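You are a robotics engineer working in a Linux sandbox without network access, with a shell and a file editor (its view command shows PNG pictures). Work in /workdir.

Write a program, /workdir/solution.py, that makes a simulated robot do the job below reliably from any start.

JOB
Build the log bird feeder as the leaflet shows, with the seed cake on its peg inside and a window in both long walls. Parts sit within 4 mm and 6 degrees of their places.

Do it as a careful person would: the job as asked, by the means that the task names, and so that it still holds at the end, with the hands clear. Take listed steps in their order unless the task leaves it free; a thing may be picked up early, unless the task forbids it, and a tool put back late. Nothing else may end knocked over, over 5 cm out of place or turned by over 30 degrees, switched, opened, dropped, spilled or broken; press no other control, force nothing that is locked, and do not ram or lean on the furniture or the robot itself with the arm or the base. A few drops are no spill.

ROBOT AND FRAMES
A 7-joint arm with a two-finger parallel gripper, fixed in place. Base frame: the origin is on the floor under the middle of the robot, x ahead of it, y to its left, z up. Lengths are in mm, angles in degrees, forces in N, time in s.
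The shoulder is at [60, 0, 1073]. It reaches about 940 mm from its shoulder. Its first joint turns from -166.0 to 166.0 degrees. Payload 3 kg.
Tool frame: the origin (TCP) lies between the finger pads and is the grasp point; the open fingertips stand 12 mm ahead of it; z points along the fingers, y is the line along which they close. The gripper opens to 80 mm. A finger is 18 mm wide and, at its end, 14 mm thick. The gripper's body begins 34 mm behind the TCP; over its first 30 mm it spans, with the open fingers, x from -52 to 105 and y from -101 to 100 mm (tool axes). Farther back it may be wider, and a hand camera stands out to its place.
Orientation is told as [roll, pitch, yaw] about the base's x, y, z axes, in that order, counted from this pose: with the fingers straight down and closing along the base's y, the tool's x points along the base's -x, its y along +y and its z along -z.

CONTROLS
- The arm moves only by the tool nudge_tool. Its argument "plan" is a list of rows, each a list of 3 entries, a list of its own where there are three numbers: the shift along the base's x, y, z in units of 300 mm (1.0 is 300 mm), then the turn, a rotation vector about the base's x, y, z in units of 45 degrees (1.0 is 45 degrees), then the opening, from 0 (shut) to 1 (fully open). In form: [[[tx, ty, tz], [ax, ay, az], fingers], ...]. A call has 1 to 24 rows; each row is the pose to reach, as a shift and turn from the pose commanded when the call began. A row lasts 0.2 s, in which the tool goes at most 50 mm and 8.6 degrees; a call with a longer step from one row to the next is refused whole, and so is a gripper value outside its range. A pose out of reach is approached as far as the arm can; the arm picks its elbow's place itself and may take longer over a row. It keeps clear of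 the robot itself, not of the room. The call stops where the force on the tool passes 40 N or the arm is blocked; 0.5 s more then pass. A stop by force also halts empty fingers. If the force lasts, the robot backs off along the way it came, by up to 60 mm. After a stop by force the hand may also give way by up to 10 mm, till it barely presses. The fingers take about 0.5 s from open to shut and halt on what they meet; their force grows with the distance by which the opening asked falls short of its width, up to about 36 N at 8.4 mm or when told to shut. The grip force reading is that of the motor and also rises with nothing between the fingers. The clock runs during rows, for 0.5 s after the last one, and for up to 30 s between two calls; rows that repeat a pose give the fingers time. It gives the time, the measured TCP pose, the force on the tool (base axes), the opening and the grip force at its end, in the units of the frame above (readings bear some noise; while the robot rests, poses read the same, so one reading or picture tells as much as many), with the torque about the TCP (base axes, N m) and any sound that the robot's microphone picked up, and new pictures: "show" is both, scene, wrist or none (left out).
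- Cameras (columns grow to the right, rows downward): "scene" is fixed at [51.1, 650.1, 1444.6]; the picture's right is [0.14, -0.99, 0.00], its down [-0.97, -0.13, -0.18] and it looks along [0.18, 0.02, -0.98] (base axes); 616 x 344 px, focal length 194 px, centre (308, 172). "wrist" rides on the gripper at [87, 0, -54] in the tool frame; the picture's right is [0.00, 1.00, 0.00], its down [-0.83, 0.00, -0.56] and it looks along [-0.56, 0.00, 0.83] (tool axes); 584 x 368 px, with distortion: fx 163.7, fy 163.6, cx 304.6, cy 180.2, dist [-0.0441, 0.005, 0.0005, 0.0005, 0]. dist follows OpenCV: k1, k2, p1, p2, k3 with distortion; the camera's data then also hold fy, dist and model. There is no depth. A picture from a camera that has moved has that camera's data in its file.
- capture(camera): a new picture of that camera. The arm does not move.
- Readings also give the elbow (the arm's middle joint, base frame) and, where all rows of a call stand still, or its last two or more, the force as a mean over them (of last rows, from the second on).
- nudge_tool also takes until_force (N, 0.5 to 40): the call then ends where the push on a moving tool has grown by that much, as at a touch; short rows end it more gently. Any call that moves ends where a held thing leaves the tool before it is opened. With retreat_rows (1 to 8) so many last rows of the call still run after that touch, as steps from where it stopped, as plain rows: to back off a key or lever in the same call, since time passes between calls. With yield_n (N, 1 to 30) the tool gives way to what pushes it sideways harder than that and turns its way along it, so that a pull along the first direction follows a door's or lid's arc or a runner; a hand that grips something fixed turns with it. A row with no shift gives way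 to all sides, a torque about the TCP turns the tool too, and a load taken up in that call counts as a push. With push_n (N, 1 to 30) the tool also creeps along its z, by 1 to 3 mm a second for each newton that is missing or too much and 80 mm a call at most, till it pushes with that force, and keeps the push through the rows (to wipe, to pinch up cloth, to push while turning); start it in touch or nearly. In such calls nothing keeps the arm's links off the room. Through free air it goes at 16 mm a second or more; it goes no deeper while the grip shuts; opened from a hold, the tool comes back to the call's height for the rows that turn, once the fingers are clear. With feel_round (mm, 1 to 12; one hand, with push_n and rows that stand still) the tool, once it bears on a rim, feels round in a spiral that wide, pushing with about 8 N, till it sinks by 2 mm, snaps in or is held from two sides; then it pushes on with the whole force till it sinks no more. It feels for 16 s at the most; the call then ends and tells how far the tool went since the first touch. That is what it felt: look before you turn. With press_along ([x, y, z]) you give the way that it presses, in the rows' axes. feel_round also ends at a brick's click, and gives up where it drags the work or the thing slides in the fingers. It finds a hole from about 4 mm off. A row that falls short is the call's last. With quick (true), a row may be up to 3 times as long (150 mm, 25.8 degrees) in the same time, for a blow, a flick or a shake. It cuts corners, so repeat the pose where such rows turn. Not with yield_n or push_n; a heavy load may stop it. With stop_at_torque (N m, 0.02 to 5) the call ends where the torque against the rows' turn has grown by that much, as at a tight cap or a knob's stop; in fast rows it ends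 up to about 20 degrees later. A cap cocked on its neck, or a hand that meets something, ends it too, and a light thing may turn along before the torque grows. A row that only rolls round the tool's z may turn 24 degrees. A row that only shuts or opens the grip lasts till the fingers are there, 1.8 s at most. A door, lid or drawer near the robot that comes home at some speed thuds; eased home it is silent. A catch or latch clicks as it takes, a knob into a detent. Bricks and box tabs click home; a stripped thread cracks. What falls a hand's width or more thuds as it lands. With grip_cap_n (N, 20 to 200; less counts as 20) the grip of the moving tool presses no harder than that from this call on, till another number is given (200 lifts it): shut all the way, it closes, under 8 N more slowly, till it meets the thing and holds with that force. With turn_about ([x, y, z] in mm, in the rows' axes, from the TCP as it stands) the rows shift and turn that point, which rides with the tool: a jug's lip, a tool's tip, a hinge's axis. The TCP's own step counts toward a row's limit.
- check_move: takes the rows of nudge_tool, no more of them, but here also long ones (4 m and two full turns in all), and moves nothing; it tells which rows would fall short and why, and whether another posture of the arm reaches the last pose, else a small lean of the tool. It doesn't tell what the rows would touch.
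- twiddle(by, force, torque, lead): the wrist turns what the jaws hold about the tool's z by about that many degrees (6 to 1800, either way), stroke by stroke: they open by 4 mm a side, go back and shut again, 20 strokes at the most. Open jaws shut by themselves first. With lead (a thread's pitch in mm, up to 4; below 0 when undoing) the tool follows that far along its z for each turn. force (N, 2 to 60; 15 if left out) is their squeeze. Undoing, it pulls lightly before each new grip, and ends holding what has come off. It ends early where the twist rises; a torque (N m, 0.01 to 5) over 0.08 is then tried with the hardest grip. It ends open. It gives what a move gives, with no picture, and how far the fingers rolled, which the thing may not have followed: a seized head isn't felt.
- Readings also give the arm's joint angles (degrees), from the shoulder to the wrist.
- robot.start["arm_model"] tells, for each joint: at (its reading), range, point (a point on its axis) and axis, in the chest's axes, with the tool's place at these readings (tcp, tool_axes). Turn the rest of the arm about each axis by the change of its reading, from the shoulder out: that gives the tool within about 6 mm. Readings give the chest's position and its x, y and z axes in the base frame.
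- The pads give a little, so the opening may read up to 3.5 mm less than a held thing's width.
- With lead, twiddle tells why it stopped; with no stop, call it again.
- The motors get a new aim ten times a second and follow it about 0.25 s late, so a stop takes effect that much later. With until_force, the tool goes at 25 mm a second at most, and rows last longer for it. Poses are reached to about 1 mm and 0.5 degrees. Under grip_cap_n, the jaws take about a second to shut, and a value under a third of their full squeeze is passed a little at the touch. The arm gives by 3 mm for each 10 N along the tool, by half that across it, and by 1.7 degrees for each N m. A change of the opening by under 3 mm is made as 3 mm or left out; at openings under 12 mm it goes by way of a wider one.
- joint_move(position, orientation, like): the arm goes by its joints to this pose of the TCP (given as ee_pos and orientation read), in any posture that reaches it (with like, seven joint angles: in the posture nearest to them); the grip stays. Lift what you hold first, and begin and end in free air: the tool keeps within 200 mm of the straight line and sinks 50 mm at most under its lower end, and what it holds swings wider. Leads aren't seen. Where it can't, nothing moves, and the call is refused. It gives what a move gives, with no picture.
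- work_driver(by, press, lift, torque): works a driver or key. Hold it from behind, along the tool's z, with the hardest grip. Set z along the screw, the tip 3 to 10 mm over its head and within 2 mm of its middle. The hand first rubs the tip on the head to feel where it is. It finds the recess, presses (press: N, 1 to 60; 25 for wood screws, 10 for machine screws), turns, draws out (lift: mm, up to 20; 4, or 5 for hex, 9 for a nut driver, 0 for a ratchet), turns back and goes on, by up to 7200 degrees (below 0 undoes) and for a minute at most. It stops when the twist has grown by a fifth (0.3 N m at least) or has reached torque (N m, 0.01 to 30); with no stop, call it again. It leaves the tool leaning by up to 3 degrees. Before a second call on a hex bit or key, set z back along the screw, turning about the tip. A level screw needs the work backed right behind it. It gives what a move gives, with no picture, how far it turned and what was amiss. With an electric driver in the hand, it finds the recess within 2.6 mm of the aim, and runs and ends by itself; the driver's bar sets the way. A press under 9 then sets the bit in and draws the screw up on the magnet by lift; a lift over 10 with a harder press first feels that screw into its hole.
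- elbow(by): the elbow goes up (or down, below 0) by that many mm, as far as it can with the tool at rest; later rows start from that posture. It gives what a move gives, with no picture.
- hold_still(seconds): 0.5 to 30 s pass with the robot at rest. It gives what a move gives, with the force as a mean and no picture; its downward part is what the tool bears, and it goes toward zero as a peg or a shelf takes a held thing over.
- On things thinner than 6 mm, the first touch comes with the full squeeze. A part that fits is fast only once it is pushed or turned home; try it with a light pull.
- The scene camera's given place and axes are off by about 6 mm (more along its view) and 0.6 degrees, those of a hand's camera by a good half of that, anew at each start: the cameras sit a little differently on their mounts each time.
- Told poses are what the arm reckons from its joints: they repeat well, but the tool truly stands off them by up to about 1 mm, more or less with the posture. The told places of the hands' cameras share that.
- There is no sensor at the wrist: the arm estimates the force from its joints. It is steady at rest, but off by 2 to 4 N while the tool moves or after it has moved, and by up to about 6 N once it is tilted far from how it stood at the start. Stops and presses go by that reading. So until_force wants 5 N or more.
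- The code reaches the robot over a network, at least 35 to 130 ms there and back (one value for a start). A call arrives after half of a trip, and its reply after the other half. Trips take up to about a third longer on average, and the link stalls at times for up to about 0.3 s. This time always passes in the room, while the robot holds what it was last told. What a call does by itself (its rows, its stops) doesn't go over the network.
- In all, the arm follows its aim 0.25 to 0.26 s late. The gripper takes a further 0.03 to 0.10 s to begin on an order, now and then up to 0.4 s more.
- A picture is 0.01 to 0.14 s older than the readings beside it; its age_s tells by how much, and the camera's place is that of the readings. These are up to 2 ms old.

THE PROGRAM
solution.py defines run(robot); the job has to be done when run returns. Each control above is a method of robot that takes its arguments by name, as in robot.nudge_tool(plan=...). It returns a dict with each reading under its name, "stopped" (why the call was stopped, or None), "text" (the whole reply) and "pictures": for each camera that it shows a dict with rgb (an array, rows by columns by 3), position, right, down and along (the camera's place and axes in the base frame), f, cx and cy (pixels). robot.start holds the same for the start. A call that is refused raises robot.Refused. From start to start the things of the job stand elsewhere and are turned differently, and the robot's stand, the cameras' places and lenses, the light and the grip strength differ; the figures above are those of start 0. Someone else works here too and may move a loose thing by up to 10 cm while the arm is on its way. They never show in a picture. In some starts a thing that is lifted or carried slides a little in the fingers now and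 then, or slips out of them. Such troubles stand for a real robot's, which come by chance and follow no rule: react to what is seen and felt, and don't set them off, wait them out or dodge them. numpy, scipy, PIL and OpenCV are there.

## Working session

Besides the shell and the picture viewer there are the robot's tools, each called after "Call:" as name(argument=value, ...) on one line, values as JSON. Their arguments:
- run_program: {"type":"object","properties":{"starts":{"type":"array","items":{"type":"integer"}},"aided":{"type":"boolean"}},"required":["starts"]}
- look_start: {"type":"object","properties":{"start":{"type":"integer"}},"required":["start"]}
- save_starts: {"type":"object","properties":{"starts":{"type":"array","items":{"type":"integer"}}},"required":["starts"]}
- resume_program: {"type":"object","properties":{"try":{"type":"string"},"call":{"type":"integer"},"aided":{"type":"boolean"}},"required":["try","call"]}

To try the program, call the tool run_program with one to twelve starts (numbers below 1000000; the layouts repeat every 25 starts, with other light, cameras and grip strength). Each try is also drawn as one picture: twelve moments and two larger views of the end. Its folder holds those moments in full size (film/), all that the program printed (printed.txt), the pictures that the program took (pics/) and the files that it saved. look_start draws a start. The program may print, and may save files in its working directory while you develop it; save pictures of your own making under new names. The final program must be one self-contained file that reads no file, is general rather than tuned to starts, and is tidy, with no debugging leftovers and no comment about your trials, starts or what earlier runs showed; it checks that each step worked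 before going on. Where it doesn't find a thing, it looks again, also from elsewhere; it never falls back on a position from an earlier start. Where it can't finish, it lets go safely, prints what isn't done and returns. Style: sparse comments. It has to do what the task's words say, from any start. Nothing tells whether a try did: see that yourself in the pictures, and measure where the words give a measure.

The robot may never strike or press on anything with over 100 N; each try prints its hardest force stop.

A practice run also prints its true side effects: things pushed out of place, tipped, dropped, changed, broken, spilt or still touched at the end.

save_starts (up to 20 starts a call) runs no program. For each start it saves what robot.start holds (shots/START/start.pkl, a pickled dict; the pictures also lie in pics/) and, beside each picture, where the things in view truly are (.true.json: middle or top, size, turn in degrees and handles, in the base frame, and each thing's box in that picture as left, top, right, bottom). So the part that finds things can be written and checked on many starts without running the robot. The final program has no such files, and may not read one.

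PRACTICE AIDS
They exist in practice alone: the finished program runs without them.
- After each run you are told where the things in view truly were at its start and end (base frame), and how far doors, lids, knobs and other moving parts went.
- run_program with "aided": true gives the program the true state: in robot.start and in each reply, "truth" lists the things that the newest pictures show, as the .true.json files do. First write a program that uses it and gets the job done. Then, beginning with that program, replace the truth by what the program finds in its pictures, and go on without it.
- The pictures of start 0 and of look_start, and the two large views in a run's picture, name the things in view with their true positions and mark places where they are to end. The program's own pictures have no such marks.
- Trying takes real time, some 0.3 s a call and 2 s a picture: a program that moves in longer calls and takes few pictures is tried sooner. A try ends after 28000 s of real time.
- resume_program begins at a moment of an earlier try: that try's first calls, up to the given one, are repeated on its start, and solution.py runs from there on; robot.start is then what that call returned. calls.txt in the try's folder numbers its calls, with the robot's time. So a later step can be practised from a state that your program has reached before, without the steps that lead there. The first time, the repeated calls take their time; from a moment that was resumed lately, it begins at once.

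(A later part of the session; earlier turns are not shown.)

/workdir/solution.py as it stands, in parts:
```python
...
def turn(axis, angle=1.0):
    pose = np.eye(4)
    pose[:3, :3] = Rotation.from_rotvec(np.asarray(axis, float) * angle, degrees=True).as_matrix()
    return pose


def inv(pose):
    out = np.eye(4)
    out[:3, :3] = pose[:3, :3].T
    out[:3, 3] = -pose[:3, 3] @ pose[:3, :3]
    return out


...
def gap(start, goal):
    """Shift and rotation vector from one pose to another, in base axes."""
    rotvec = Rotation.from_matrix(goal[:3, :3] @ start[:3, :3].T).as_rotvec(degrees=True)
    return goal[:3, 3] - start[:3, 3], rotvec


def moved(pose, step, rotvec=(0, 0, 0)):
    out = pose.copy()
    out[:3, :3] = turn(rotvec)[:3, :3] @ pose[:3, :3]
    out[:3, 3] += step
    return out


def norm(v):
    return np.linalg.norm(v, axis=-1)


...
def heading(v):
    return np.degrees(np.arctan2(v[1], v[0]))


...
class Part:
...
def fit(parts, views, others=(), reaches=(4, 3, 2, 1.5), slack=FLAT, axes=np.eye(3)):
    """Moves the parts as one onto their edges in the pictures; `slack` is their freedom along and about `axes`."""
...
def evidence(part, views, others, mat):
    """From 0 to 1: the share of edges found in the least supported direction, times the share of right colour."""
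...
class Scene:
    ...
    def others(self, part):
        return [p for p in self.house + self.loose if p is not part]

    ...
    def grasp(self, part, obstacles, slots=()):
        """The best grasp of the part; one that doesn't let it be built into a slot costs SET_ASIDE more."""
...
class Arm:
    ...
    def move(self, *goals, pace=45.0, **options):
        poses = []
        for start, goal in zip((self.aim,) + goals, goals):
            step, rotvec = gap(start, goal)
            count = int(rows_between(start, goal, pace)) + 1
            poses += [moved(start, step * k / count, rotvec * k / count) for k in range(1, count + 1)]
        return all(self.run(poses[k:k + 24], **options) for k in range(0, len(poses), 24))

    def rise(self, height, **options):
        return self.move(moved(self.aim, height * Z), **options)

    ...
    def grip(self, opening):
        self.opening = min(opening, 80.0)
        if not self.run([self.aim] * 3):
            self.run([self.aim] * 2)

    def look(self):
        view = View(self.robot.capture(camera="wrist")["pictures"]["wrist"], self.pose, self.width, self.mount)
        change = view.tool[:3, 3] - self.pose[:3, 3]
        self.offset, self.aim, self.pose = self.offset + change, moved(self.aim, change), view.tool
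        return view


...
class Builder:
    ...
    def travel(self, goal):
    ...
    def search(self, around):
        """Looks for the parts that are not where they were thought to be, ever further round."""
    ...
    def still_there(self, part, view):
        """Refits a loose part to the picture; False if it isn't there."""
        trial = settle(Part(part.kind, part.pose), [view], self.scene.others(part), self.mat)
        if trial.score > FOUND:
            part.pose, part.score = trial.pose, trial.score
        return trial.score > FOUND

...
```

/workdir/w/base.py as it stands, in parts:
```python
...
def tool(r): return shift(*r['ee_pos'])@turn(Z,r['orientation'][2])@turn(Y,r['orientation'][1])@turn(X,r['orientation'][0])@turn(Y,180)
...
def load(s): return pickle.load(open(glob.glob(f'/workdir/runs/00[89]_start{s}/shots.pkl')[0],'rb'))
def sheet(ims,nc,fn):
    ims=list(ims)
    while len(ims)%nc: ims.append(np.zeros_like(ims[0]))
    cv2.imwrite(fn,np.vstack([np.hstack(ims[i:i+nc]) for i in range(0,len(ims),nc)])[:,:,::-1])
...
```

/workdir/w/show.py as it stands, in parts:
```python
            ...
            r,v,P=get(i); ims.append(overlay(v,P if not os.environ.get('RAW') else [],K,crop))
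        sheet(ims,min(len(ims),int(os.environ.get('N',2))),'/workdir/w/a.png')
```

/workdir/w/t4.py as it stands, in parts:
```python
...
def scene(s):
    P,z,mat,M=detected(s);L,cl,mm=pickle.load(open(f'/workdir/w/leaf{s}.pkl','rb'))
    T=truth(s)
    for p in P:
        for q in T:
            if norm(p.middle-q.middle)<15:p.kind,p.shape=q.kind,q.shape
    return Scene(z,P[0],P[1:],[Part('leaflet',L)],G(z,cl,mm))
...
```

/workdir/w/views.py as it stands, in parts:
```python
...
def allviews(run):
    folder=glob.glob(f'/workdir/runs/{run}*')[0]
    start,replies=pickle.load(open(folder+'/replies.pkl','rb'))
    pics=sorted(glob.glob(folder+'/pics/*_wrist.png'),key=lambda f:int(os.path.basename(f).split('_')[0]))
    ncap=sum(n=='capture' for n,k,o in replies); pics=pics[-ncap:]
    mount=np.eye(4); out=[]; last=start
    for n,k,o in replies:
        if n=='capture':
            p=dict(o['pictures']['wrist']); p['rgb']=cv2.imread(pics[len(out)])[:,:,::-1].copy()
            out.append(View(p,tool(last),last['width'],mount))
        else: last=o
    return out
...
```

```bash
cd /workdir; cat w/calls.py; python3 w/calls.py 026_start131 70 79; python3 w/calls.py 026_start146 76 94; python3 w/calls.py 026_start130 78 92
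```

```text
import sys,pickle,glob,numpy as np
f=glob.glob(f'/workdir/runs/{sys.argv[1]}*')[0]; st,R=pickle.load(open(f+'/replies.pkl','rb'))
for i in range(int(sys.argv[2]),min(int(sys.argv[3]),len(R))+1):
    n,k,o=R[i-1]
    if n=='capture': print(i,'cap'); continue
    p=k.get('plan'); print(i,n[:5],len(p) if p else '', 'ask %.1f'%(p[-1][2]*80) if p else '', np.round(np.array(p[-1][0])*300,1) if p else '', '->',o.get('t'),o.get('ee_pos'),'w',o.get('width'),'f',o.get('finger_force'),o.get('wrist_force'),(o.get('stopped') or '')[:45])
70 cap
71 nudge 1 ask 71.6 [ -0.7  -0.6 -15.4] -> 113.5 [485.2, 270.1, 799.7] w 72.0 f 0.1 [-1.0, 1.0, -2.2] 
72 nudge 9 ask 71.6 [  0.   0. -40.] -> 115.8 [484.7, 270.1, 758.9] w 72.0 f 0.1 [-0.5, 0.5, -0.7] 
73 nudge 3 ask 54.0 [0. 0. 0.] -> 117.2 [484.7, 269.9, 760.1] w 54.0 f 0.0 [-0.6, 0.7, -1.1] 
74 nudge 3 ask 42.7 [0. 0. 0.] -> 118.5 [484.7, 269.7, 760.4] w 42.8 f 0.1 [-1.0, 0.6, -0.4] stopped in row 2: the held thing left the too
75 nudge 2 ask 42.7 [0. 0. 0.] -> 119.9 [484.5, 269.7, 759.6] w 42.5 f 0.0 [-0.6, 0.4, 0.5] 
76 nudge 3 ask 71.6 [0. 0. 0.] -> 121.2 [484.7, 269.6, 760.1] w 71.6 f 0.1 [-1.3, 0.2, 0.9] 
77 nudge 2 ask 71.6 [ 0.  0. 50.] -> 122.2 [484.5, 269.7, 809.8] w 71.6 f 0.0 [-0.3, 1.1, -1.6] 
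78 nudge 5 ask 80.0 [33.2 21.8 99.4] -> 123.8 [518.2, 291.6, 909.7] w 79.6 f 0.0 [-0.2, 0.4, -0.8] 
79 cap
76 nudge 1 ask 71.6 [  0.1   0.1 -15.5] -> 119.1 [703.5, 46.2, 798.7] w 72.0 f 0.0 [0.9, 0.3, 0.2] 
77 nudge 9 ask 71.6 [  0.   0. -40.] -> 121.5 [703.5, 46.4, 758.6] w 72.0 f 0.0 [1.0, 0.2, -0.7] 
78 nudge 3 ask 54.0 [0. 0. 0.] -> 122.8 [703.4, 46.3, 758.5] w 54.0 f 0.1 [1.1, 0.2, -0.4] 
79 nudge 3 ask 42.7 [0. 0. 0.] -> 124.0 [703.4, 46.4, 758.5] w 41.6 f 4.6 [1.2, 0.4, 0.0] stopped in row 3: the held thing left the too
80 nudge 2 ask 42.7 [0. 0. 0.] -> 125.0 [703.4, 46.4, 758.5] w 41.5 f 4.6 [1.3, 0.3, 0.0] 
81 nudge 3 ask 42.7 [ 0.  0. 30.] -> 126.2 [702.6, 45.8, 788.7] w 41.5 f 4.6 [1.6, -0.4, -2.7] 
82 nudge 13 ask 42.7 [-199.7  408.4   19. ] -> 130.2 [504.7, 453.3, 808.3] w 41.5 f 4.8 [0.0, 1.6, -0.4] 
83 cap
84 nudge 2 ask 42.7 [-6.6 -4.6 -4.9] -> 132.1 [496.7, 449.6, 803.1] w 41.5 f 4.8 [0.6, -0.8, -1.6] 
85 nudge 13 ask 42.7 [  0.   0. -25.] -> 134.3 [497.0, 450.2, 793.0] w 41.6 f 4.9 [0.4, 0.0, 0.9] stopped in row 8: the force on the tool chang
86 nudge 8 ask 42.7 [ 0.6  0.4 -1.4] -> 136.5 [497.8, 449.7, 791.6] w 41.4 f 4.4 [-0.8, 2.2, 0.6] 
87 nudge 8 ask 42.7 [  0.   0. -14.] -> 138.3 [498.2, 450.8, 788.5] w 42.9 f 9.8 [-0.8, 1.9, 1.8] stopped in row 6: the force on the tool chang
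88 nudge 8 ask 42.7 [ 0.   0.  -1.4] -> 139.4 [498.5, 450.0, 788.3] w 43.3 f 1.9 [-0.2, 1.1, -0.4] stopped in row 2: the held thing left the too
89 nudge 11 ask 42.7 [-0.4  1.  -1.2] -> 142.3 [497.8, 451.2, 786.9] w 42.7 f 1.2 [0.4, 0.1, -0.4] 
90 nudge 5 ask 42.7 [ 0.   0.  -9.5] -> 143.9 [498.2, 451.4, 778.3] w 42.8 f 1.9 [-0.1, 0.7, 0.7] 
91 nudge 2 ask 42.7 [-1.1 -0.8  1. ] -> 144.8 [496.4, 450.0, 778.9] w 42.8 f 1.8 [0.3, 2.7, -1.9] 
92 nudge 3 ask 53.6 [0. 0. 0.] -> 146.2 [496.8, 450.7, 778.5] w 53.7 f 0.1 [0.3, 0.5, -1.1] 
93 nudge 5 ask 53.6 [-2.2 -1.6 49.8] -> 147.8 [494.7, 448.8, 828.4] w 53.7 f 0.1 [-0.6, 0.1, -1.0] 
94 cap
78 nudge 1 ask 71.6 [  0.   -0.4 -15.2] -> 125.8 [557.7, 230.8, 800.9] w 71.9 f 0.0 [0.0, 0.8, -0.6] 
79 nudge 9 ask 71.6 [  0.   0. -40.] -> 128.2 [557.8, 230.8, 760.9] w 71.9 f 0.1 [-0.7, 0.0, 0.0] 
80 nudge 3 ask 54.0 [0. 0. 0.] -> 129.6 [557.7, 230.8, 760.9] w 53.9 f 0.0 [-0.8, 0.1, -0.1] 
81 nudge 3 ask 42.7 [0. 0. 0.] -> 130.9 [557.7, 230.8, 761.3] w 39.4 f 0.9 [-0.8, 0.1, 0.0] stopped in row 3: the held thing left the too
82 nudge 2 ask 42.7 [0. 0. 0.] -> 132.4 [557.6, 230.6, 761.5] w 39.6 f 12.7 [-0.7, 0.1, -0.5] 
83 nudge 3 ask 42.7 [ 0.  0. 30.] -> 134.1 [557.3, 231.0, 791.0] w 44.0 f 3.3 [-1.1, -0.4, -0.6] 
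84 nudge 19 ask 42.7 [-197.3  251.3   19.2] -> 138.6 [360.7, 481.9, 810.7] w 43.3 f 4.0 [-0.9, 0.9, -1.4] 
85 cap
86 nudge 1 ask 42.7 [ 0.2 -0.6 -2.2] -> 139.6 [360.3, 482.0, 808.0] w 42.7 f 2.6 [-0.6, 0.8, 0.9] stopped in row 1: the held thing left the too
87 nudge 13 ask 42.7 [  0.3  -0.5 -24.7] -> 142.8 [360.5, 481.3, 786.2] w 42.7 f 2.3 [-1.9, -0.6, 6.3] 
88 nudge 3 ask 42.7 [0.  0.  3.2] -> 144.0 [360.5, 481.2, 786.2] w 42.7 f 3.0 [-1.0, 1.2, 0.5] 
89 nudge 3 ask 53.6 [0. 0. 0.] -> 145.4 [360.8, 481.2, 786.6] w 53.7 f 0.1 [0.0, 1.4, 0.4] 
90 nudge 5 ask 53.6 [ 0.1 -0.1 50. ] -> 147.0 [360.4, 480.9, 836.4] w 53.7 f 0.0 [-0.7, 1.9, 0.1] 
91 cap
92 nudge 6 ask 53.6 [  0.    0.  228.5] -> 148.9 [360.9, 481.4, 1065.4] w 53.7 f 0.0 [0.7, 0.3, -0.1] 
```

```bash
cd /workdir/w; cat > pics.py <<'EOF'
"""pics.py RUN call call ... : crops of the pictures taken at these calls"""
from base import *
import sys
ims=[]
a,b,c,d=map(int,os.environ.get('C','100,330,190,420').split(','));K=float(os.environ.get('K',2))
for arg in sys.argv[1:]:
    if '_' in arg:
        folder=glob.glob(f'/workdir/runs/{arg}*')[0]; st,R=pickle.load(open(folder+'/replies.pkl','rb'))
        caps=[i+1 for i,(n,k,o) in enumerate(R) if n=='capture']
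        pics=sorted(glob.glob(folder+'/pics/*_wrist.png'),key=lambda f:int(os.path.basename(f).split('_')[0]))[-len(caps):]; continue
    i=int(np.argmin([abs(x-int(arg)) for x in caps]))
    im=cv2.resize(cv2.imread(pics[i])[a:b,c:d,::-1],None,fx=K,fy=K,interpolation=cv2.INTER_CUBIC).copy()
    cv2.putText(im,'%s %d'%(folder[-3:],caps[i]),(4,14),0,0.5,(255,255,0),1); ims.append(im)
sheet(ims,min(len(ims),int(os.environ.get('N',3))),'/workdir/w/a.png')
EOF
python3 pics.py 026_start131 70 79 026_start146 83 94 026_start130 85 91
```

```text
(no output)
```

View /workdir/w/a.png

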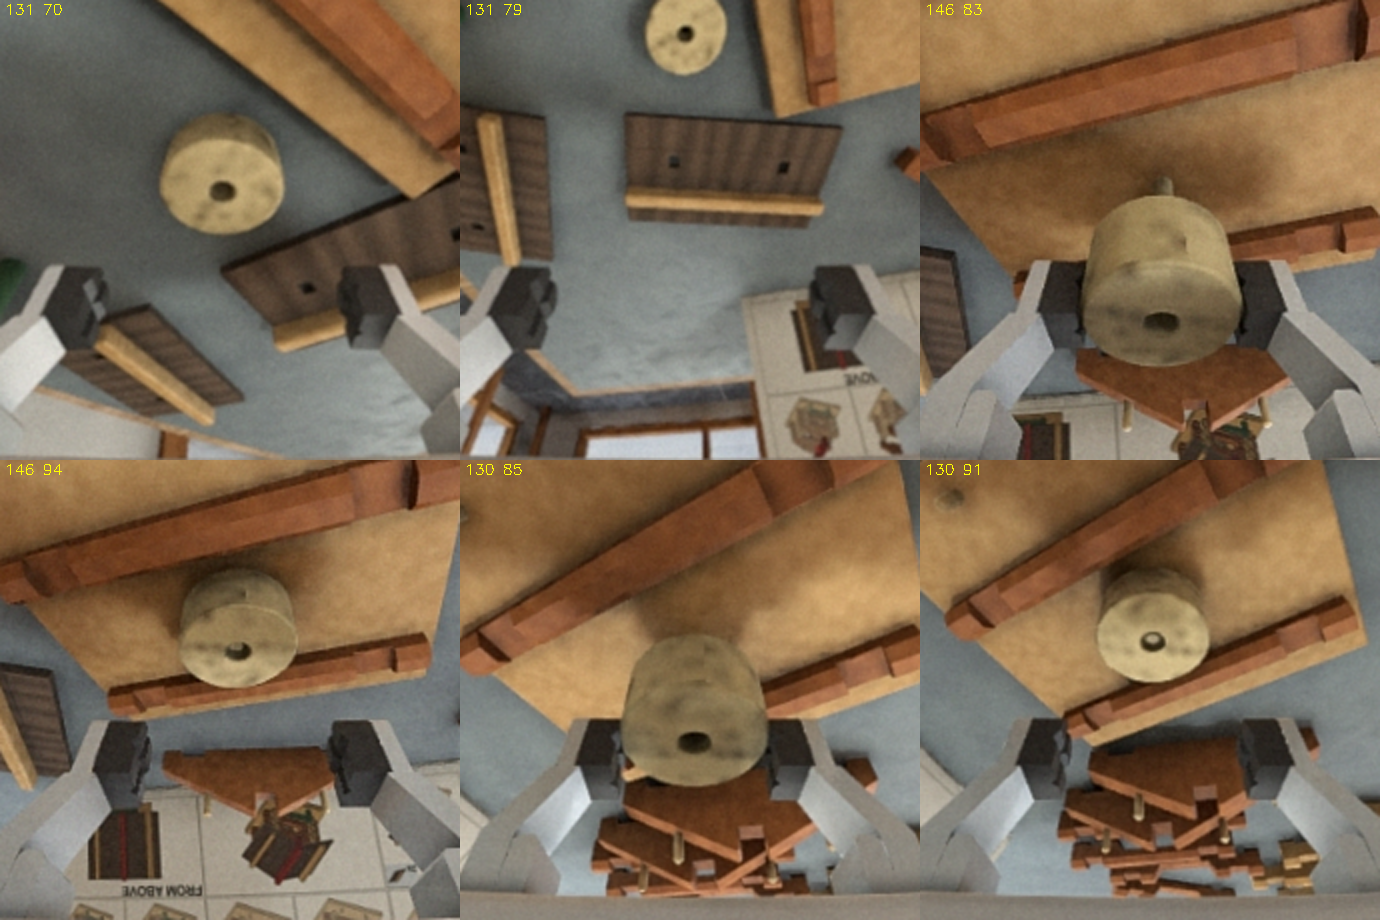

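```bash
cd /workdir; cat w/exp3.py; for s in 107 113 125 129 134 141 142 143 144; do n=$(grep -m1 'pick cake' runs/026_start$s/log.txt | awk '{print $1}'); echo "-- $s"; python3 w/calls.py 026_start$s $n $((n+22)) | grep 'ask 42.7' | sed 's/nudge//; s/ask 42.7//' | cut -c1-130 | head -6; done
```

```text
def run(robot):
    import os, pickle, sys, types
    m = types.ModuleType("sol"); m.__dict__.update(globals()); sys.modules["sol"] = m
    n = int(os.getcwd().split("start")[-1]); out = open("log.txt", "w")
    st = pickle.load(open(f"/workdir/runs/024_start{n}/cp_0.pkl", "rb"))
    b = Builder(robot); b.scene, b.mat = st["scene"], st["mat"]; a = b.arm; a.mount = st["arm"]["mount"]
    cake = [p for p in b.scene.loose if p.kind == "cake"][0]
    g = b.scene.grasp(cake, b.scene.others(cake))
    W = {101: 43, 102: 44, 103: 45, 108: 42, 110: 44, 111: 43, 112: 41}[n]
    for rep in range(4):
        a.opening = 70; b.travel(moved(cake.pose @ g.tool, 55 * Z)); v = a.look(); ok = b.still_there(cake, v)
        print("there", ok, round(cake.score, 2), file=out)
        if not ok: break
        goal = cake.pose @ g.tool; a.move(moved(goal, 40 * Z)); a.move(goal, pace=10)
        def R(poses, w=None):
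            a.opening = w or a.opening; a.run(poses); return "%.1f/%.1f%s" % (a.width, a.squeeze, "!" if a.stopped else "")
        seq = [[54, W], [W], [W + 9, W + 6, W + 3, W], [W + 9, W + 6, W + 3, W]][rep]
        r = [R([a.aim] * 3, w) for w in seq] + ["|"] + [R([a.aim]) for _ in range(4)] + ["up"]
        r += [R([moved(goal, 6 * Z), moved(goal, 12 * Z)]), R([a.aim])]
        r += ["shake", R([moved(goal, 12 * Z + d * X, 0.2 * d * Z) for d in (15, -15, 15, -15, 0)]), R([moved(goal, z * Z) for z in (50, 12, 50, 12)]), R([a.aim] * 5), R([goal])]
        print(n, seq, *r, file=out, flush=True)
        a.grip(60); a.rise(40)
-- 107
63  3  [0. 0. 0.] -> 103.6 [308.1, 326.9, 760.8] w 43.1 f 3.4 [-0.2, 1.1, 1.2] 
64  3  [ 0.  0. 30.] -> 104.7 [308.0, 326.6, 790.9] w 43.1 f 3.2 [0.3, -0.3, -2.1] 
65  7  [ 84.4 154.3  19.2] -> 106.9 [392.0, 481.2, 809.8] w 43.1 f 3.8 [-0.1, -0.1, -1.3] 
67  2  [-6.7 -2.7 -5.2] -> 108.0 [385.5, 478.3, 804.3] w 43.1 f 2.8 [-0.2, 0.0, -0.7] 
68  13  [  0.   0. -25.] -> 111.2 [385.5, 479.0, 781.4] w 43.3 f 4.0 [0.8, 0.5, 3.5] 
69  2  [0.  0.  2.1] -> 112.1 [385.7, 478.5, 781.2] w 43.3 f 3.3 [0.7, -0.6, -0.2] 
-- 113
63  3  [0. 0. 0.] -> 106.2 [481.0, 245.9, 761.5] w 41.6 f 3.3 [0.5, 2.3, 1.2] stopped in row 2: the held thing left the too
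64  2  [0. 0. 0.] -> 107.1 [481.0, 245.9, 761.5] w 41.6 f 3.5 [0.6, 2.4, 1.5] 
65  3  [ 0.  0. 30.] -> 108.3 [481.0, 246.2, 791.9] w 41.6 f 3.6 [0.2, 1.4, -1.3] 
66  6  [ 54.5 133.1  19. ] -> 110.8 [536.2, 377.7, 810.9] w 41.6 f 3.5 [1.9, 1.6, 0.5] 
68  2  [  0.2  -0.2 -10.2] -> 111.9 [536.5, 378.1, 800.6] w 41.6 f 3.1 [0.8, 1.5, 0.2] 
69  13  [  0.   0. -25.] -> 115.1 [536.5, 378.4, 777.4] w 41.6 f 3.0 [0.9, -0.2, 4.6] 
-- 125
79  3  [0. 0. 0.] -> 127.6 [406.5, 289.4, 760.9] w 41.0 f 2.1 [-0.1, 0.5, 1.0] stopped in row 3: the held thing left the too
80  2  [0. 0. 0.] -> 128.5 [406.4, 289.4, 760.5] w 43.3 f 3.0 [-0.4, 0.2, 0.4] 
81  3  [ 0.  0. 30.] -> 129.7 [406.0, 289.1, 790.8] w 43.3 f 2.0 [-2.2, 0.1, -0.8] 
82  16  [ 12.  202.9  18.6] -> 133.7 [418.2, 491.8, 809.8] w 43.3 f 2.2 [-0.8, -1.1, 0.0] 
84  2  [ -0.5   0.4 -11.4] -> 134.9 [418.0, 492.1, 797.7] w 43.3 f 1.6 [-0.1, -0.3, 1.5] 
85  13  [  0.   0. -25.] -> 138.1 [417.9, 492.9, 774.9] w 43.3 f 1.9 [-0.7, -2.5, 4.1] 
-- 129
64  3  [0. 0. 0.] -> 105.2 [436.2, 321.9, 760.4] w 42.5 f 0.9 [2.2, 1.0, 3.9] stopped in row 3: the held thing left the too
65  2  [0. 0. 0.] -> 106.6 [436.2, 321.9, 760.4] w 43.6 f 1.3 [2.1, 0.9, 4.0] 
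66  3  [ 0.  0. 30.] -> 108.3 [435.9, 321.9, 790.7] w 42.1 f 0.0 [1.1, 1.4, -0.4] 
67  1  [ 0.  0. 40.] -> 109.1 [435.1, 321.5, 829.8] w 42.1 f 0.1 [1.9, -0.4, 0.3] 
75  3  [0. 0. 0.] -> 119.2 [437.9, 321.9, 759.6] w 41.4 f 4.1 [1.5, -0.5, 3.1] stopped in row 3: the held thing left the too
76  2  [0. 0. 0.] -> 120.2 [437.9, 321.9, 759.6] w 41.0 f 2.8 [1.5, -0.7, 3.3] 
-- 134
67  3  [0. 0. 0.] -> 109.0 [323.5, 269.0, 761.4] w 42.6 f 0.0 [-0.4, -1.5, 0.7] stopped in row 2: the held thing left the too
68  2  [0. 0. 0.] -> 109.9 [323.6, 269.0, 761.4] w 43.3 f 1.4 [-0.5, -1.4, 0.6] 
69  3  [ 0.  0. 30.] -> 111.1 [323.4, 268.6, 791.7] w 43.3 f 1.6 [-1.0, -1.0, -1.7] 
70  15  [182.3 194.2  19. ] -> 114.7 [506.1, 462.6, 810.6] w 43.3 f 1.6 [-1.5, -1.2, -2.0] 
72  2  [  0.5  -0.5 -11. ] -> 115.9 [506.6, 462.3, 799.4] w 43.3 f 1.1 [0.0, -0.8, -0.7] 
73  13  [  0.   0. -25.] -> 119.1 [506.2, 463.1, 775.2] w 43.3 f 1.5 [-1.4, -0.7, 2.9] 
-- 141
60  3  [0. 0. 0.] -> 104.1 [498.2, 203.0, 760.2] w 41.2 f 5.4 [0.2, 0.7, 0.0] stopped in row 2: the held thing left the too
61  2  [0. 0. 0.] -> 105.1 [498.2, 203.0, 760.2] w 41.1 f 5.1 [0.1, 0.7, 0.1] 
62  3  [ 0.  0. 30.] -> 106.2 [497.9, 202.7, 790.0] w 40.9 f 4.0 [-1.1, 0.7, -1.8] 
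63  24  [-94.4 106.   18.9] -> 111.7 [403.2, 308.9, 809.0] w 40.9 f 5.2 [1.0, 0.0, -1.5] 
64  3  [-14.9  11.7   0.1] -> 112.8 [388.9, 320.6, 809.0] w 40.9 f 4.5 [-0.9, 1.0, -2.1] 
66  2  [ 6.7 -0.2 -6.6] -> 114.2 [395.4, 320.5, 802.5] w 41.1 f 4.5 [-1.5, 0.2, -2.0] 
-- 142
61  3  [0. 0. 0.] -> 105.3 [318.2, 243.0, 761.5] w 43.5 f 3.8 [-1.7, 2.7, -0.7] stopped in row 3: the held thing left the too
62  2  [0. 0. 0.] -> 106.3 [318.2, 243.0, 761.5] w 43.2 f 2.9 [-1.8, 2.8, -0.6] 
63  3  [ 0.  0. 30.] -> 107.5 [317.5, 243.0, 791.0] w 43.2 f 2.9 [-0.6, 1.9, -0.3] 
64  8  [141.7 205.5  19. ] -> 109.9 [459.4, 448.6, 810.1] w 43.2 f 3.3 [0.6, 1.6, -0.6] 
66  2  [-6.5 -1.6 -5.9] -> 111.1 [453.2, 447.1, 804.6] w 43.2 f 3.5 [0.7, 1.2, -1.4] 
67  13  [  0.   0. -25.] -> 114.3 [454.0, 446.8, 784.9] w 44.5 f 7.0 [0.0, 1.9, -1.4] stopped in row 13: the force on the tool cha
-- 143
65  3  [0. 0. 0.] -> 110.5 [213.9, 341.0, 759.4] w 40.9 f 1.8 [-0.2, -1.1, 1.5] stopped in row 3: the held thing left the too
66  2  [0. 0. 0.] -> 111.5 [213.9, 341.1, 759.4] w 43.4 f 1.9 [0.1, -1.1, 1.4] 
67  3  [ 0.  0. 30.] -> 112.7 [213.7, 341.0, 789.6] w 43.3 f 2.5 [-0.1, -2.1, 0.4] 
68  9  [202.  171.1  19. ] -> 115.1 [416.1, 511.7, 808.0] w 43.3 f 2.1 [-0.9, -0.8, -1.2] 
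70  2  [-6.7 -4.5 -5. ] -> 116.3 [409.6, 507.6, 803.8] w 43.3 f 1.7 [-1.0, -1.8, -0.3] 
71  13  [  0.   0. -25.] -> 119.5 [409.6, 508.0, 780.8] w 44.3 f 3.8 [1.0, -1.1, 5.0] 
-- 144
59  3  [0. 0. 0.] -> 102.6 [537.5, 286.4, 759.7] w 44.2 f 2.9 [0.5, -1.1, 1.1] 
60  3  [ 0.  0. 30.] -> 103.7 [537.3, 286.5, 789.3] w 44.2 f 2.6 [1.0, -0.5, -0.8] 
61  7  [-16.6 183.   19. ] -> 105.7 [520.8, 470.0, 808.2] w 44.2 f 2.2 [0.1, 0.1, 0.7] 
63  2  [  0.9  -0.9 -10.8] -> 106.9 [521.5, 468.9, 797.9] w 44.2 f 2.4 [1.2, -1.5, 0.3] 
64  13  [  0.   0. -25.] -> 110.5 [522.2, 469.5, 774.6] w 44.5 f 3.3 [0.5, -0.6, 2.4] stopped in row 13: the force on the tool cha
65  1  [0.  0.  0.3] -> 111.3 [522.2, 469.5, 774.6] w 44.5 f 3.6 [0.7, -0.4, 2.5] 
```

```bash
cd /workdir; cat > w/exp4.py <<'EOF'

def run(robot):
    import os, pickle, sys, types
    np.set_printoptions(precision=1, suppress=True)
    m = types.ModuleType("sol"); m.__dict__.update(globals()); sys.modules["sol"] = m
    n = int(os.getcwd().split("start")[-1]); out = open("log.txt", "w")
    st = pickle.load(open(f"/workdir/runs/026_start{n}/cp_0.pkl", "rb"))
    b = Builder(robot); b.scene, b.mat = st["scene"], st["mat"]; a = b.arm; a.mount = st["arm"]["mount"]
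    cake = [p for p in b.scene.loose if p.kind == "cake"][0]
    g = b.scene.grasp(cake, b.scene.others(cake))
    cap, seq = {107: (200, [53, 50, 47]), 130: (200, [53, 50, 47]), 131: (200, [52, 49, 46]), 141: (200, [52, 49, 46]), 142: (200, [51, 48, 45]), 143: (20, [51, 48, 45]),
                144: (20, [54, 43]), 146: (20, [54, 45]), 134: (20, [54, 0])}[n]
    for rep in range(8):
        a.opening = 70; b.travel(moved(cake.pose @ g.tool, 45 * Z)); v = a.look(); p0 = cake.middle; ok = b.still_there(cake, v)
        if not ok: print("gone", file=out); break
        goal = cake.pose @ g.tool; a.move(moved(goal, 30 * Z), goal, pace=10)
        def R(poses, w=None):
            a.opening = a.opening if w is None else w; a.run(poses, grip_cap_n=cap); return "%.1f/%.1f%s" % (a.width, a.squeeze, "!" if a.stopped else "")
        r = [R([a.aim] * 2, w) for w in seq] + ["|", R([a.aim])]
        held = inv(a.pose) @ cake.pose @ turn(Z, heading(-g.tool[:, 0]))
        r += ["up", R([moved(goal, 12 * Z), moved(goal, 24 * Z), moved(goal, 60 * Z)])]
        r += ["shake", R([moved(goal, 60 * Z + d * X) for d in (45, 90, 45, 0)] + [moved(goal, z * Z) for z in (100, 60, 30)])]
        v = a.look(); t = Part("pinched cake", v.tool @ held)
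        fit([t], [v], [], (10, 7, 4, 3, 2, 1.5), (0.3, 1, 1, 1, 1, 0.01), v.tool[:3, :3])
        r += [str(np.concatenate(gap(v.tool @ held, t.pose))), "%.2f" % evidence(t, [v], [], b.mat)]
        R([moved(goal, 15 * Z), moved(goal, 3 * Z)])
        print(n, cap, seq, "moved %.1f" % norm(p0 - cake.middle), *r, file=out, flush=True)
        a.grip(62)
        a.rise(40)
EOF
cat src/[a-y]_*.py w/exp4.py > solution.py
```

```text
(no output)
```

Call:
run_program(starts=[107,130,131,141,142,143,144,146,134])

```text
start 107: the program ran to its end; ended at 109 s after 104 calls; force stops 1, the hardest at 40 N; side effects: none; picture: runs/027_start107/film.png
truly, at the start (base frame, mm): 
truly, at the end (base frame, mm):

start 130: the program crashed; ended at 12 s after 11 calls; force stops 0; side effects: bf cake is still touched; picture: runs/027_start130/film.png
truly, at the start (base frame, mm): 
truly, at the end (base frame, mm): 
Traceback (most recent call last):
  File "solution.py", line 1490, in run
    R([moved(goal, 15 * Z), moved(goal, 3 * Z)])
    ~^^^^^^^^^^^^^^^^^^^^^^^^^^^^^^^^^^^^^^^^^^^
  File "solution.py", line 1482, in R
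    a.opening = a.opening if w is None else w; a.run(poses, grip_cap_n=cap); return "%.1f/%.1f%s" % (a.width, a.squeeze, "!" if a.stopped else "")
                                               ~~~~~^^^^^^^^^^^^^^^^^^^^^^^
  File "solution.py", line 1002, in run
    self.read(self.robot.nudge_tool(plan=plan, **options))
              ~~~~~~~~~~~~~~~~~~~~~^^^^^^^^^^^^^^^^^^^^^^
Refused: row 1 steps farther than a row can; nothing moved

start 131: the program ran to its end; ended at 105 s after 104 calls; force stops 0; side effects: none; picture: runs/027_start131/film.png
truly, at the start (base frame, mm): 
truly, at the end (base frame, mm):

start 141: the program crashed; ended at 9 s after 9 calls; force stops 0; side effects: bf cake is still touched; picture: runs/027_start141/film.png
truly, at the start (base frame, mm): 
truly, at the end (base frame, mm): 
Traceback (most recent call last):
  File "solution.py", line 1486, in run
    r += ["shake", R([moved(goal, 60 * Z + d * X) for d in (45, 90, 45, 0)] + [moved(goal, z * Z) for z in (100, 60, 30)])]
                   ~^^^^^^^^^^^^^^^^^^^^^^^^^^^^^^^^^^^^^^^^^^^^^^^^^^^^^^^^^^^^^^^^^^^^^^^^^^^^^^^^^^^^^^^^^^^^^^^^^^^^^^
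  File "solution.py", line 1482, in R
    a.opening = a.opening if w is None else w; a.run(poses, grip_cap_n=cap); return "%.1f/%.1f%s" % (a.width, a.squeeze, "!" if a.stopped else "")
                                               ~~~~~^^^^^^^^^^^^^^^^^^^^^^^
  File "solution.py", line 1002, in run
    self.read(self.robot.nudge_tool(plan=plan, **options))
              ~~~~~~~~~~~~~~~~~~~~~^^^^^^^^^^^^^^^^^^^^^^
Refused: row 1 steps farther than a row can; nothing moved

start 142: the program ran to its end; ended at 45 s after 41 calls; force stops 0; side effects: none; picture: runs/027_start142/film.png
truly, at the start (base frame, mm): 
truly, at the end (base frame, mm):

start 143: the program ran to its end; ended at 114 s after 104 calls; force stops 2, the hardest at 41 N; side effects: none; picture: runs/027_start143/film.png
truly, at the start (base frame, mm): 
truly, at the end (base frame, mm):

start 144: the program ran to its end; ended at 102 s after 96 calls; force stops 0; side effects: none; picture: runs/027_start144/film.png
truly, at the start (base frame, mm): 
truly, at the end (base frame, mm):

start 146: the program ran to its end; ended at 105 s after 96 calls; force stops 2, the hardest at 40 N; side effects: none; picture: runs/027_start146/film.png
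truly, at the start (base frame, mm): 
truly, at the end (base frame, mm):

start 134: the program ran to its end; ended at 16 s after 14 calls; force stops 0; side effects: bf cake broken; picture: runs/027_start134/film.png
truly, at the start (base frame, mm): 
truly, at the end (base frame, mm):
```

```bash
cd /workdir; cat runs/027_*/log.txt
```

```text
107 200 [53, 50, 47] moved 0.3 53.1/0.1 50.0/0.0 46.8/1.2! | 46.8/0.8 up 46.8/1.1 shake 46.8/0.7 [-0.  -0.6  0.2  0.3  0.  -0. ] 0.41
107 200 [53, 50, 47] moved 0.8 52.6/0.1 49.8/0.3 46.3/1.1! | 46.3/0.9 up 46.3/1.2 shake 46.3/1.2 [-0.  -0.1 -0.   0.2 -0.3 -0. ] 0.41
107 200 [53, 50, 47] moved 0.2 53.3/0.1 50.3/0.0 46.3/1.6! | 46.3/1.2 up 46.3/1.2 shake 46.3/2.0 [-0.  -0.4 -0.1  0.1 -0.2 -0. ] 0.44
107 200 [53, 50, 47] moved 0.6 53.2/0.1 50.3/0.0 47.7/0.0! | 46.8/1.9 up 46.6/1.6 shake 46.6/1.1 [-0.1 -0.6 -0.5  0.3 -0.1 -0. ] 0.38
107 200 [53, 50, 47] moved 0.4 52.6/0.0 49.8/1.0 46.3/0.9! | 46.2/1.2 up 46.2/1.2 shake 46.2/1.0 [ 0.   0.4  0.3  0.2 -0.3 -0. ] 0.39
107 200 [53, 50, 47] moved 0.8 53.2/0.1 50.3/0.0 44.8/2.8! | 40.5/9.5 up 47.2/0.6 shake 47.2/0.4 [-0.2 -0.  -2.7  0.1 -0.3 -0. ] 0.22
107 200 [53, 50, 47] moved 1.0 53.2/0.0 50.3/0.1 44.8/2.9! | 44.7/2.8 up 47.0/0.1 shake 47.0/0.2 [ 0.  -1.1  0.5  0.5  0.1 -0. ] 0.04
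107 200 [53, 50, 47] moved 0.4 53.1/0.0 50.0/0.1 47.3/1.1 | 47.3/0.9 up 47.3/0.6 shake 47.3/1.0 [-0.  -0.3  0.   0.4 -0.3 -0. ] 0.39
131 200 [52, 49, 46] moved 0.6 51.8/0.1 49.3/1.1 46.1/1.5 | 46.1/1.2 up 45.7/1.0 shake 45.7/1.6 [-0.1  0.6  0.2 -0.1  0.2 -0. ] 0.36
131 200 [52, 49, 46] moved 1.1 51.8/0.0 49.0/1.3 44.6/1.7 | 44.6/2.1 up 44.6/1.8 shake 44.6/1.9 [ 0.1  0.2 -0.4  0.1  0.2 -0. ] 0.40
131 200 [52, 49, 46] moved 0.3 51.5/0.1 49.0/1.1 44.3/1.9 | 44.3/2.0 up 44.3/1.6 shake 44.3/1.8 [ 0.1  0.2 -0.4 -0.   0.2 -0. ] 0.42
131 200 [52, 49, 46] moved 0.6 52.2/0.0 49.3/0.1 45.0/1.3! | 45.0/1.3 up 45.0/0.8 shake 45.0/2.0 [-0.  -0.2 -0.1 -0.2  0.6 -0. ] 0.44
131 200 [52, 49, 46] moved 1.7 51.8/0.1 49.0/0.7 44.6/1.8! | 44.6/2.1 up 44.6/2.0 shake 44.6/1.6 [ 0.   0.5 -0.3  0.   0.2 -0. ] 0.36
131 200 [52, 49, 46] moved 0.4 51.5/0.1 49.0/2.1 44.3/2.5! | 44.3/1.8 up 44.3/1.8 shake 44.3/2.0 [ 0.1  0.5 -0.2 -0.   0.2 -0. ] 0.40
131 200 [52, 49, 46] moved 0.2 52.2/0.0 49.3/0.0 45.4/1.6! | 45.4/1.5 up 45.4/1.9 shake 45.4/1.2 [ 0.   0.3 -0.1  0.1  0.4 -0. ] 0.40
131 200 [52, 49, 46] moved 0.8 52.2/0.1 49.3/0.6 44.6/2.2 | 44.6/1.8 up 44.6/1.9 shake 44.6/1.5 [-0.  -0.6 -0.2 -0.1  0.2 -0. ] 0.39
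134 20 [54, 0] moved 0.2 54.0/0.0 38.6/12.9 | 33.6/14.5 up 27.3/18.7 shake 23.7/17.5 [-0.1 -0.6 -0.1  0.2  0.7  0. ] 0.10
gone
142 200 [51, 48, 45] moved 0.8 51.0/0.0 48.3/0.9 44.9/2.0! | 44.9/1.9 up 44.9/1.6 shake 44.9/1.9 [ 0.1 -0.2 -0.  -0.3 -0.5  0. ] 0.53
142 200 [51, 48, 45] moved 0.4 50.7/0.0 47.9/0.6 44.5/2.3! | 44.5/2.2 up 44.5/2.4 shake 44.5/1.7 [ 0.   0.2 -0.5 -0.2 -0.3  0. ] 0.52
142 200 [51, 48, 45] moved 0.2 50.7/0.0 48.3/1.4! 45.2/0.0! | 45.2/0.6 up 45.2/1.1 shake 45.2/1.0 [ 0.1  0.1 -0.5 -0.2 -0.4  0. ] 0.53
gone
143 20 [51, 48, 45] moved 0.3 51.0/0.0 43.2/10.2 45.6/2.5 | 45.5/1.7 up 45.5/1.5 shake 45.5/1.7 [ 0.2 -0.3  0.4  0.  -0.6 -0. ] 0.48
143 20 [51, 48, 45] moved 0.8 50.5/0.0 48.8/3.1 43.8/4.1! | 43.4/3.3 up 43.4/3.3 shake 43.4/3.4 [ 0.1  0.1  0.1 -0.  -0.4  0. ] 0.44
143 20 [51, 48, 45] moved 0.5 51.4/0.0 47.2/1.8! 40.1/10.3! | 42.4/15.6 up 45.1/0.1 shake 45.1/0.0 [-0.2 -0.1 -0.8 -0.2  0.8 -0. ] 0.11
143 20 [51, 48, 45] moved 0.7 51.1/0.0 48.2/0.1 44.8/0.8! | 40.1/9.9 up 46.0/3.1 shake 45.4/2.0 [ 0.   0.1 -1.  -0.2 -0.3 -0. ] 0.47
143 20 [51, 48, 45] moved 0.7 51.2/0.0 48.1/0.1 44.0/2.1! | 45.8/2.0 up 46.1/2.5 shake 46.6/4.0 [-0.  -0.2 -1.3  0.2 -0.3 -0. ] 0.28
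143 20 [51, 48, 45] moved 0.2 50.9/0.1 48.2/0.1 44.9/3.5! | 46.7/4.5 up 46.4/5.4 shake 46.1/5.1 [-0.   0.  -1.3  0.3 -0.5  0. ] 0.40
143 20 [51, 48, 45] moved 0.3 50.5/0.0 48.1/1.6 44.4/0.4! | 46.9/4.8 up 46.6/5.5 shake 46.2/4.9 [-0.  -0.3 -1.2  0.1 -0.3  0. ] 0.34
143 20 [51, 48, 45] moved 0.2 51.4/0.1 48.2/0.0 43.6/18.9 | 44.6/4.5! up 45.1/0.1 shake 45.1/0.2 [ 0.1 -0.5  0.3  0.1 -0.2  0. ] 0.08
144 20 [54, 43] moved 1.0 54.1/0.2 44.3/3.1 | 44.2/2.6 up 44.2/2.7 shake 44.2/2.3 [ 0.1  0.4 -0.3 -0.3  0.1  0. ] 0.41
144 20 [54, 43] moved 0.4 54.1/0.0 44.5/3.3 | 44.2/1.9 up 44.2/1.8 shake 44.2/2.4 [ 0.1 -0.  -0.2 -0.2 -0.1  0. ] 0.46
144 20 [54, 43] moved 0.5 54.1/0.1 44.3/2.6 | 44.2/2.2 up 44.0/1.6 shake 44.0/2.7 [ 0.1  0.4 -0.1 -0.2 -0.2 -0. ] 0.46
144 20 [54, 43] moved 0.3 54.1/0.1 45.3/5.3 | 45.0/4.2 up 45.4/5.1 shake 45.4/5.7 [-0.3 -0.2 -1.8  0.3  0.8  0. ] 0.41
144 20 [54, 43] moved 0.5 53.9/0.0 44.2/2.2 | 44.0/1.9 up 43.8/1.6 shake 43.8/1.6 [ 0.   0.2 -0.5 -0.2 -0.1 -0. ] 0.44
144 20 [54, 43] moved 0.7 53.8/0.1 44.2/3.0 | 43.8/2.0 up 43.8/2.2 shake 43.8/2.5 [-0.1  0.6 -1.2 -0.2  0.8 -0. ] 0.44
144 20 [54, 43] moved 0.5 53.9/0.0 44.0/3.1 | 43.8/1.8 up 43.8/2.6 shake 43.8/2.5 [ 0.1 -0.2 -0.4 -0.2 -0.2 -0. ] 0.42
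144 20 [54, 43] moved 0.8 53.8/0.0 43.8/2.3 | 44.0/3.0 up 43.8/2.5 shake 43.8/2.6 [-0.   0.6 -0.5 -0.3  0.6 -0. ] 0.40
146 20 [54, 45] moved 0.5 54.3/0.1 43.8/2.8! | 43.7/2.1 up 43.7/2.0 shake 43.7/1.7 [ 0.   0.5 -0.5 -0.2  0.7 -0. ] 0.48
146 20 [54, 45] moved 0.9 53.7/0.1 43.3/2.9! | 43.6/3.2 up 44.1/5.5 shake 44.1/5.9 [-0.1  0.6 -1.8  0.2  0.6 -0. ] 0.57
146 20 [54, 45] moved 1.2 53.9/0.1 45.4/0.0! | 44.5/0.1 up 45.6/4.2 shake 46.0/4.6 [-0.2  0.3 -1.5  0.2  0.5 -0. ] 0.41
146 20 [54, 45] moved 0.7 54.1/0.1 44.8/1.0! | 45.1/3.6 up 45.4/0.0 shake 45.4/0.0 [ 0.1 -1.2  1.3 -0.1 -0.8 -0. ] 0.06
146 20 [54, 45] moved 0.2 53.5/0.0 43.8/2.7! | 44.1/3.6 up 43.7/1.5 shake 43.5/1.6 [ 0.   0.3 -0.5 -0.3  0.6 -0. ] 0.50
146 20 [54, 45] moved 0.7 54.2/0.0 45.0/3.8! | 45.1/4.3 up 45.4/5.2 shake 45.5/4.8 [-0.2  0.3 -1.8  0.2  0.5  0. ] 0.50
146 20 [54, 45] moved 0.5 53.9/0.1 45.3/0.1! | 44.5/0.1 up 45.5/2.7 shake 45.6/3.6 [-0.1  0.5 -1.2  0.1  0.3 -0. ] 0.47
146 20 [54, 45] moved 1.0 54.5/0.2 43.0/4.9! | 45.6/2.1 up 45.2/0.0 shake 45.2/0.0 [-0.  -0.3  0.2  0.3  0.2  0. ] 0.07
```

```bash
cd /workdir/w; C=210,290,200,270 K=7 N=3 python3 pics.py 026_start131 70 026_start146 83 026_start143 69 026_start144 62 026_start107 66 026_start141 58; grep -h 'pick cake' ../runs/026_start{107,131,142,143,144,146}/log.txt
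```

```text
  57   86  245 pick cake [307. 326. 752.] c1.8 x0 z20 p-0 r0 open 72
  72  115  309 pick cake [392. 481. 769.] c1.8 x0 z20 p0 r0 open 72
  67  102  277 pick cake [485. 271. 752.] c1.8 x0 z20 p-0 r0 open 72
  55   89  232 pick cake [318. 243. 753.] c1.8 x0 z20 p-0 r0 open 72
  59   97  256 pick cake [213. 341. 751.] c1.8 x0 z20 p0 r0 open 72
  75  124  316 pick cake [417. 513. 766.] c1.8 x0 z20 p0 r0 open 72
  53   86  236 pick cake [538. 286. 752.] c1.8 x0 z20 p-0 r0 open 72
  71  110  289 pick cake [703.  45. 751.] c1.8 x0 z20 p-0 r0 open 72
  73  116  301 pick cake [703.  45. 751.] c1.8 x0 z20 p-0 r0 open 72
```

View /workdir/w/a.png

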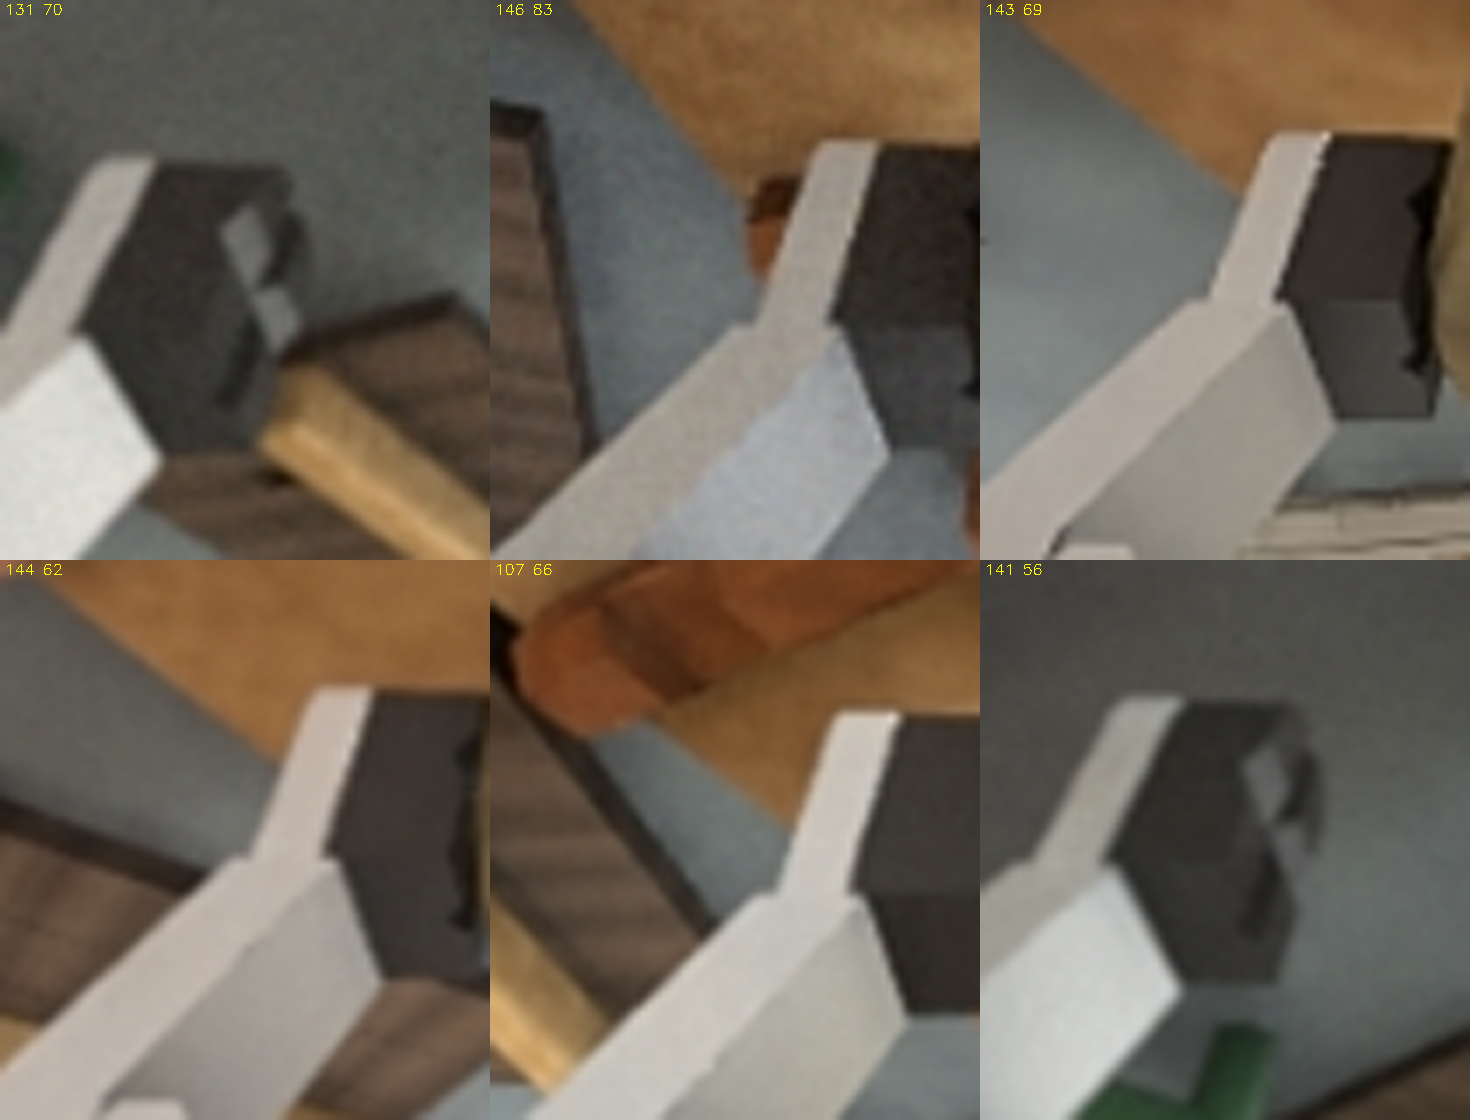

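```bash
cd /workdir; cat > w/exp4.py <<'EOF'

def run(robot):
    import os, pickle, sys, types
    np.set_printoptions(precision=1, suppress=True)
    m = types.ModuleType("sol"); m.__dict__.update(globals()); sys.modules["sol"] = m
    n = int(os.getcwd().split("start")[-1]); out = open("log.txt", "w")
    st = pickle.load(open(f"/workdir/runs/026_start{n}/cp_0.pkl", "rb"))
    b = Builder(robot); b.scene, b.mat = st["scene"], st["mat"]; a = b.arm; a.mount = st["arm"]["mount"]
    cake = [p for p in b.scene.loose if p.kind == "cake"][0]
    g = b.scene.grasp(cake, b.scene.others(cake)); rng = np.random.default_rng(n)
    combos = list(itertools.product((14.5, 17, 20, 27), (47.5, 45), (0, 1))); rng.shuffle(combos)
    for h, ask, k in combos:
        yaw = rng.uniform(-15, 15)
        T = moved(g.tool, (h - 20) * Z, yaw * Z)
        a.opening = 62; b.travel(moved(cake.pose @ T, 45 * Z)); v = a.look(); p0 = cake.middle; ok = b.still_there(cake, v)
        if not ok:
            print("gone", file=out); b.scene.loose.remove(cake); b.search(p0)
            c = [p for p in b.scene.loose if p.kind == "cake"]
            if not c: break
            cake = c[0]; g = b.scene.grasp(cake, b.scene.others(cake)); continue
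        goal = cake.pose @ T; a.opening = 56; a.move(moved(goal, 30 * Z), goal, pace=15)
        def R(poses, w=None):
            a.opening = a.opening if w is None else w; a.move(*poses); return "%.1f/%.1f%s" % (a.width, a.squeeze, "!" if a.stopped else "")
        r = [R([a.aim] * 2, w) for w in ([50.7, ask] if ask > 46 else [51.2, 48.1, ask])] + ["|", R([a.aim])]
        r += ["up", R([moved(goal, 12 * Z), moved(goal, 24 * Z), moved(goal, 60 * Z)])]
        r += ["shake", R([moved(goal, 60 * Z + d * X) for d in (44, 88, 44, 0)] + [moved(goal, z * Z) for z in (100, 60, 30, 15, 3)])]
        print(n, "h", h, "ask", ask, "yaw %.0f" % heading(goal[:, 0]), "moved %.1f" % norm(p0 - cake.middle), *r, file=out, flush=True)
        a.grip(58)
        a.rise(40)
EOF
cat src/[a-y]_*.py w/exp4.py > solution.py
```

```text
(no output)
```

Call:
run_program(starts=[107,130,141,142,143,146])

```text
start 107: the program ran to its end; ended at 187 s after 168 calls; force stops 0; side effects: none; picture: runs/028_start107/film.png
truly, at the start (base frame, mm): 
truly, at the end (base frame, mm):

start 130: the program ran to its end; ended at 201 s after 168 calls; force stops 3, the hardest at 40 N; side effects: none; picture: runs/028_start130/film.png
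truly, at the start (base frame, mm): 
truly, at the end (base frame, mm):

start 141: the program ran to its end; ended at 184 s after 162 calls; force stops 1, the hardest at 40 N; side effects: none; picture: runs/028_start141/film.png
truly, at the start (base frame, mm): 
truly, at the end (base frame, mm):

start 142: the program ran to its end; ended at 199 s after 168 calls; force stops 2, the hardest at 40 N; side effects: none; picture: runs/028_start142/film.png
truly, at the start (base frame, mm): 
truly, at the end (base frame, mm):

start 143: the program ran to its end; ended at 57 s after 51 calls; force stops 1, the hardest at 40 N; side effects: none; picture: runs/028_start143/film.png
truly, at the start (base frame, mm): 
truly, at the end (base frame, mm):

start 146: the program ran to its end; ended at 260 s after 219 calls; force stops 0; side effects: none; picture: runs/028_start146/film.png
truly, at the start (base frame, mm): 
truly, at the end (base frame, mm):
```

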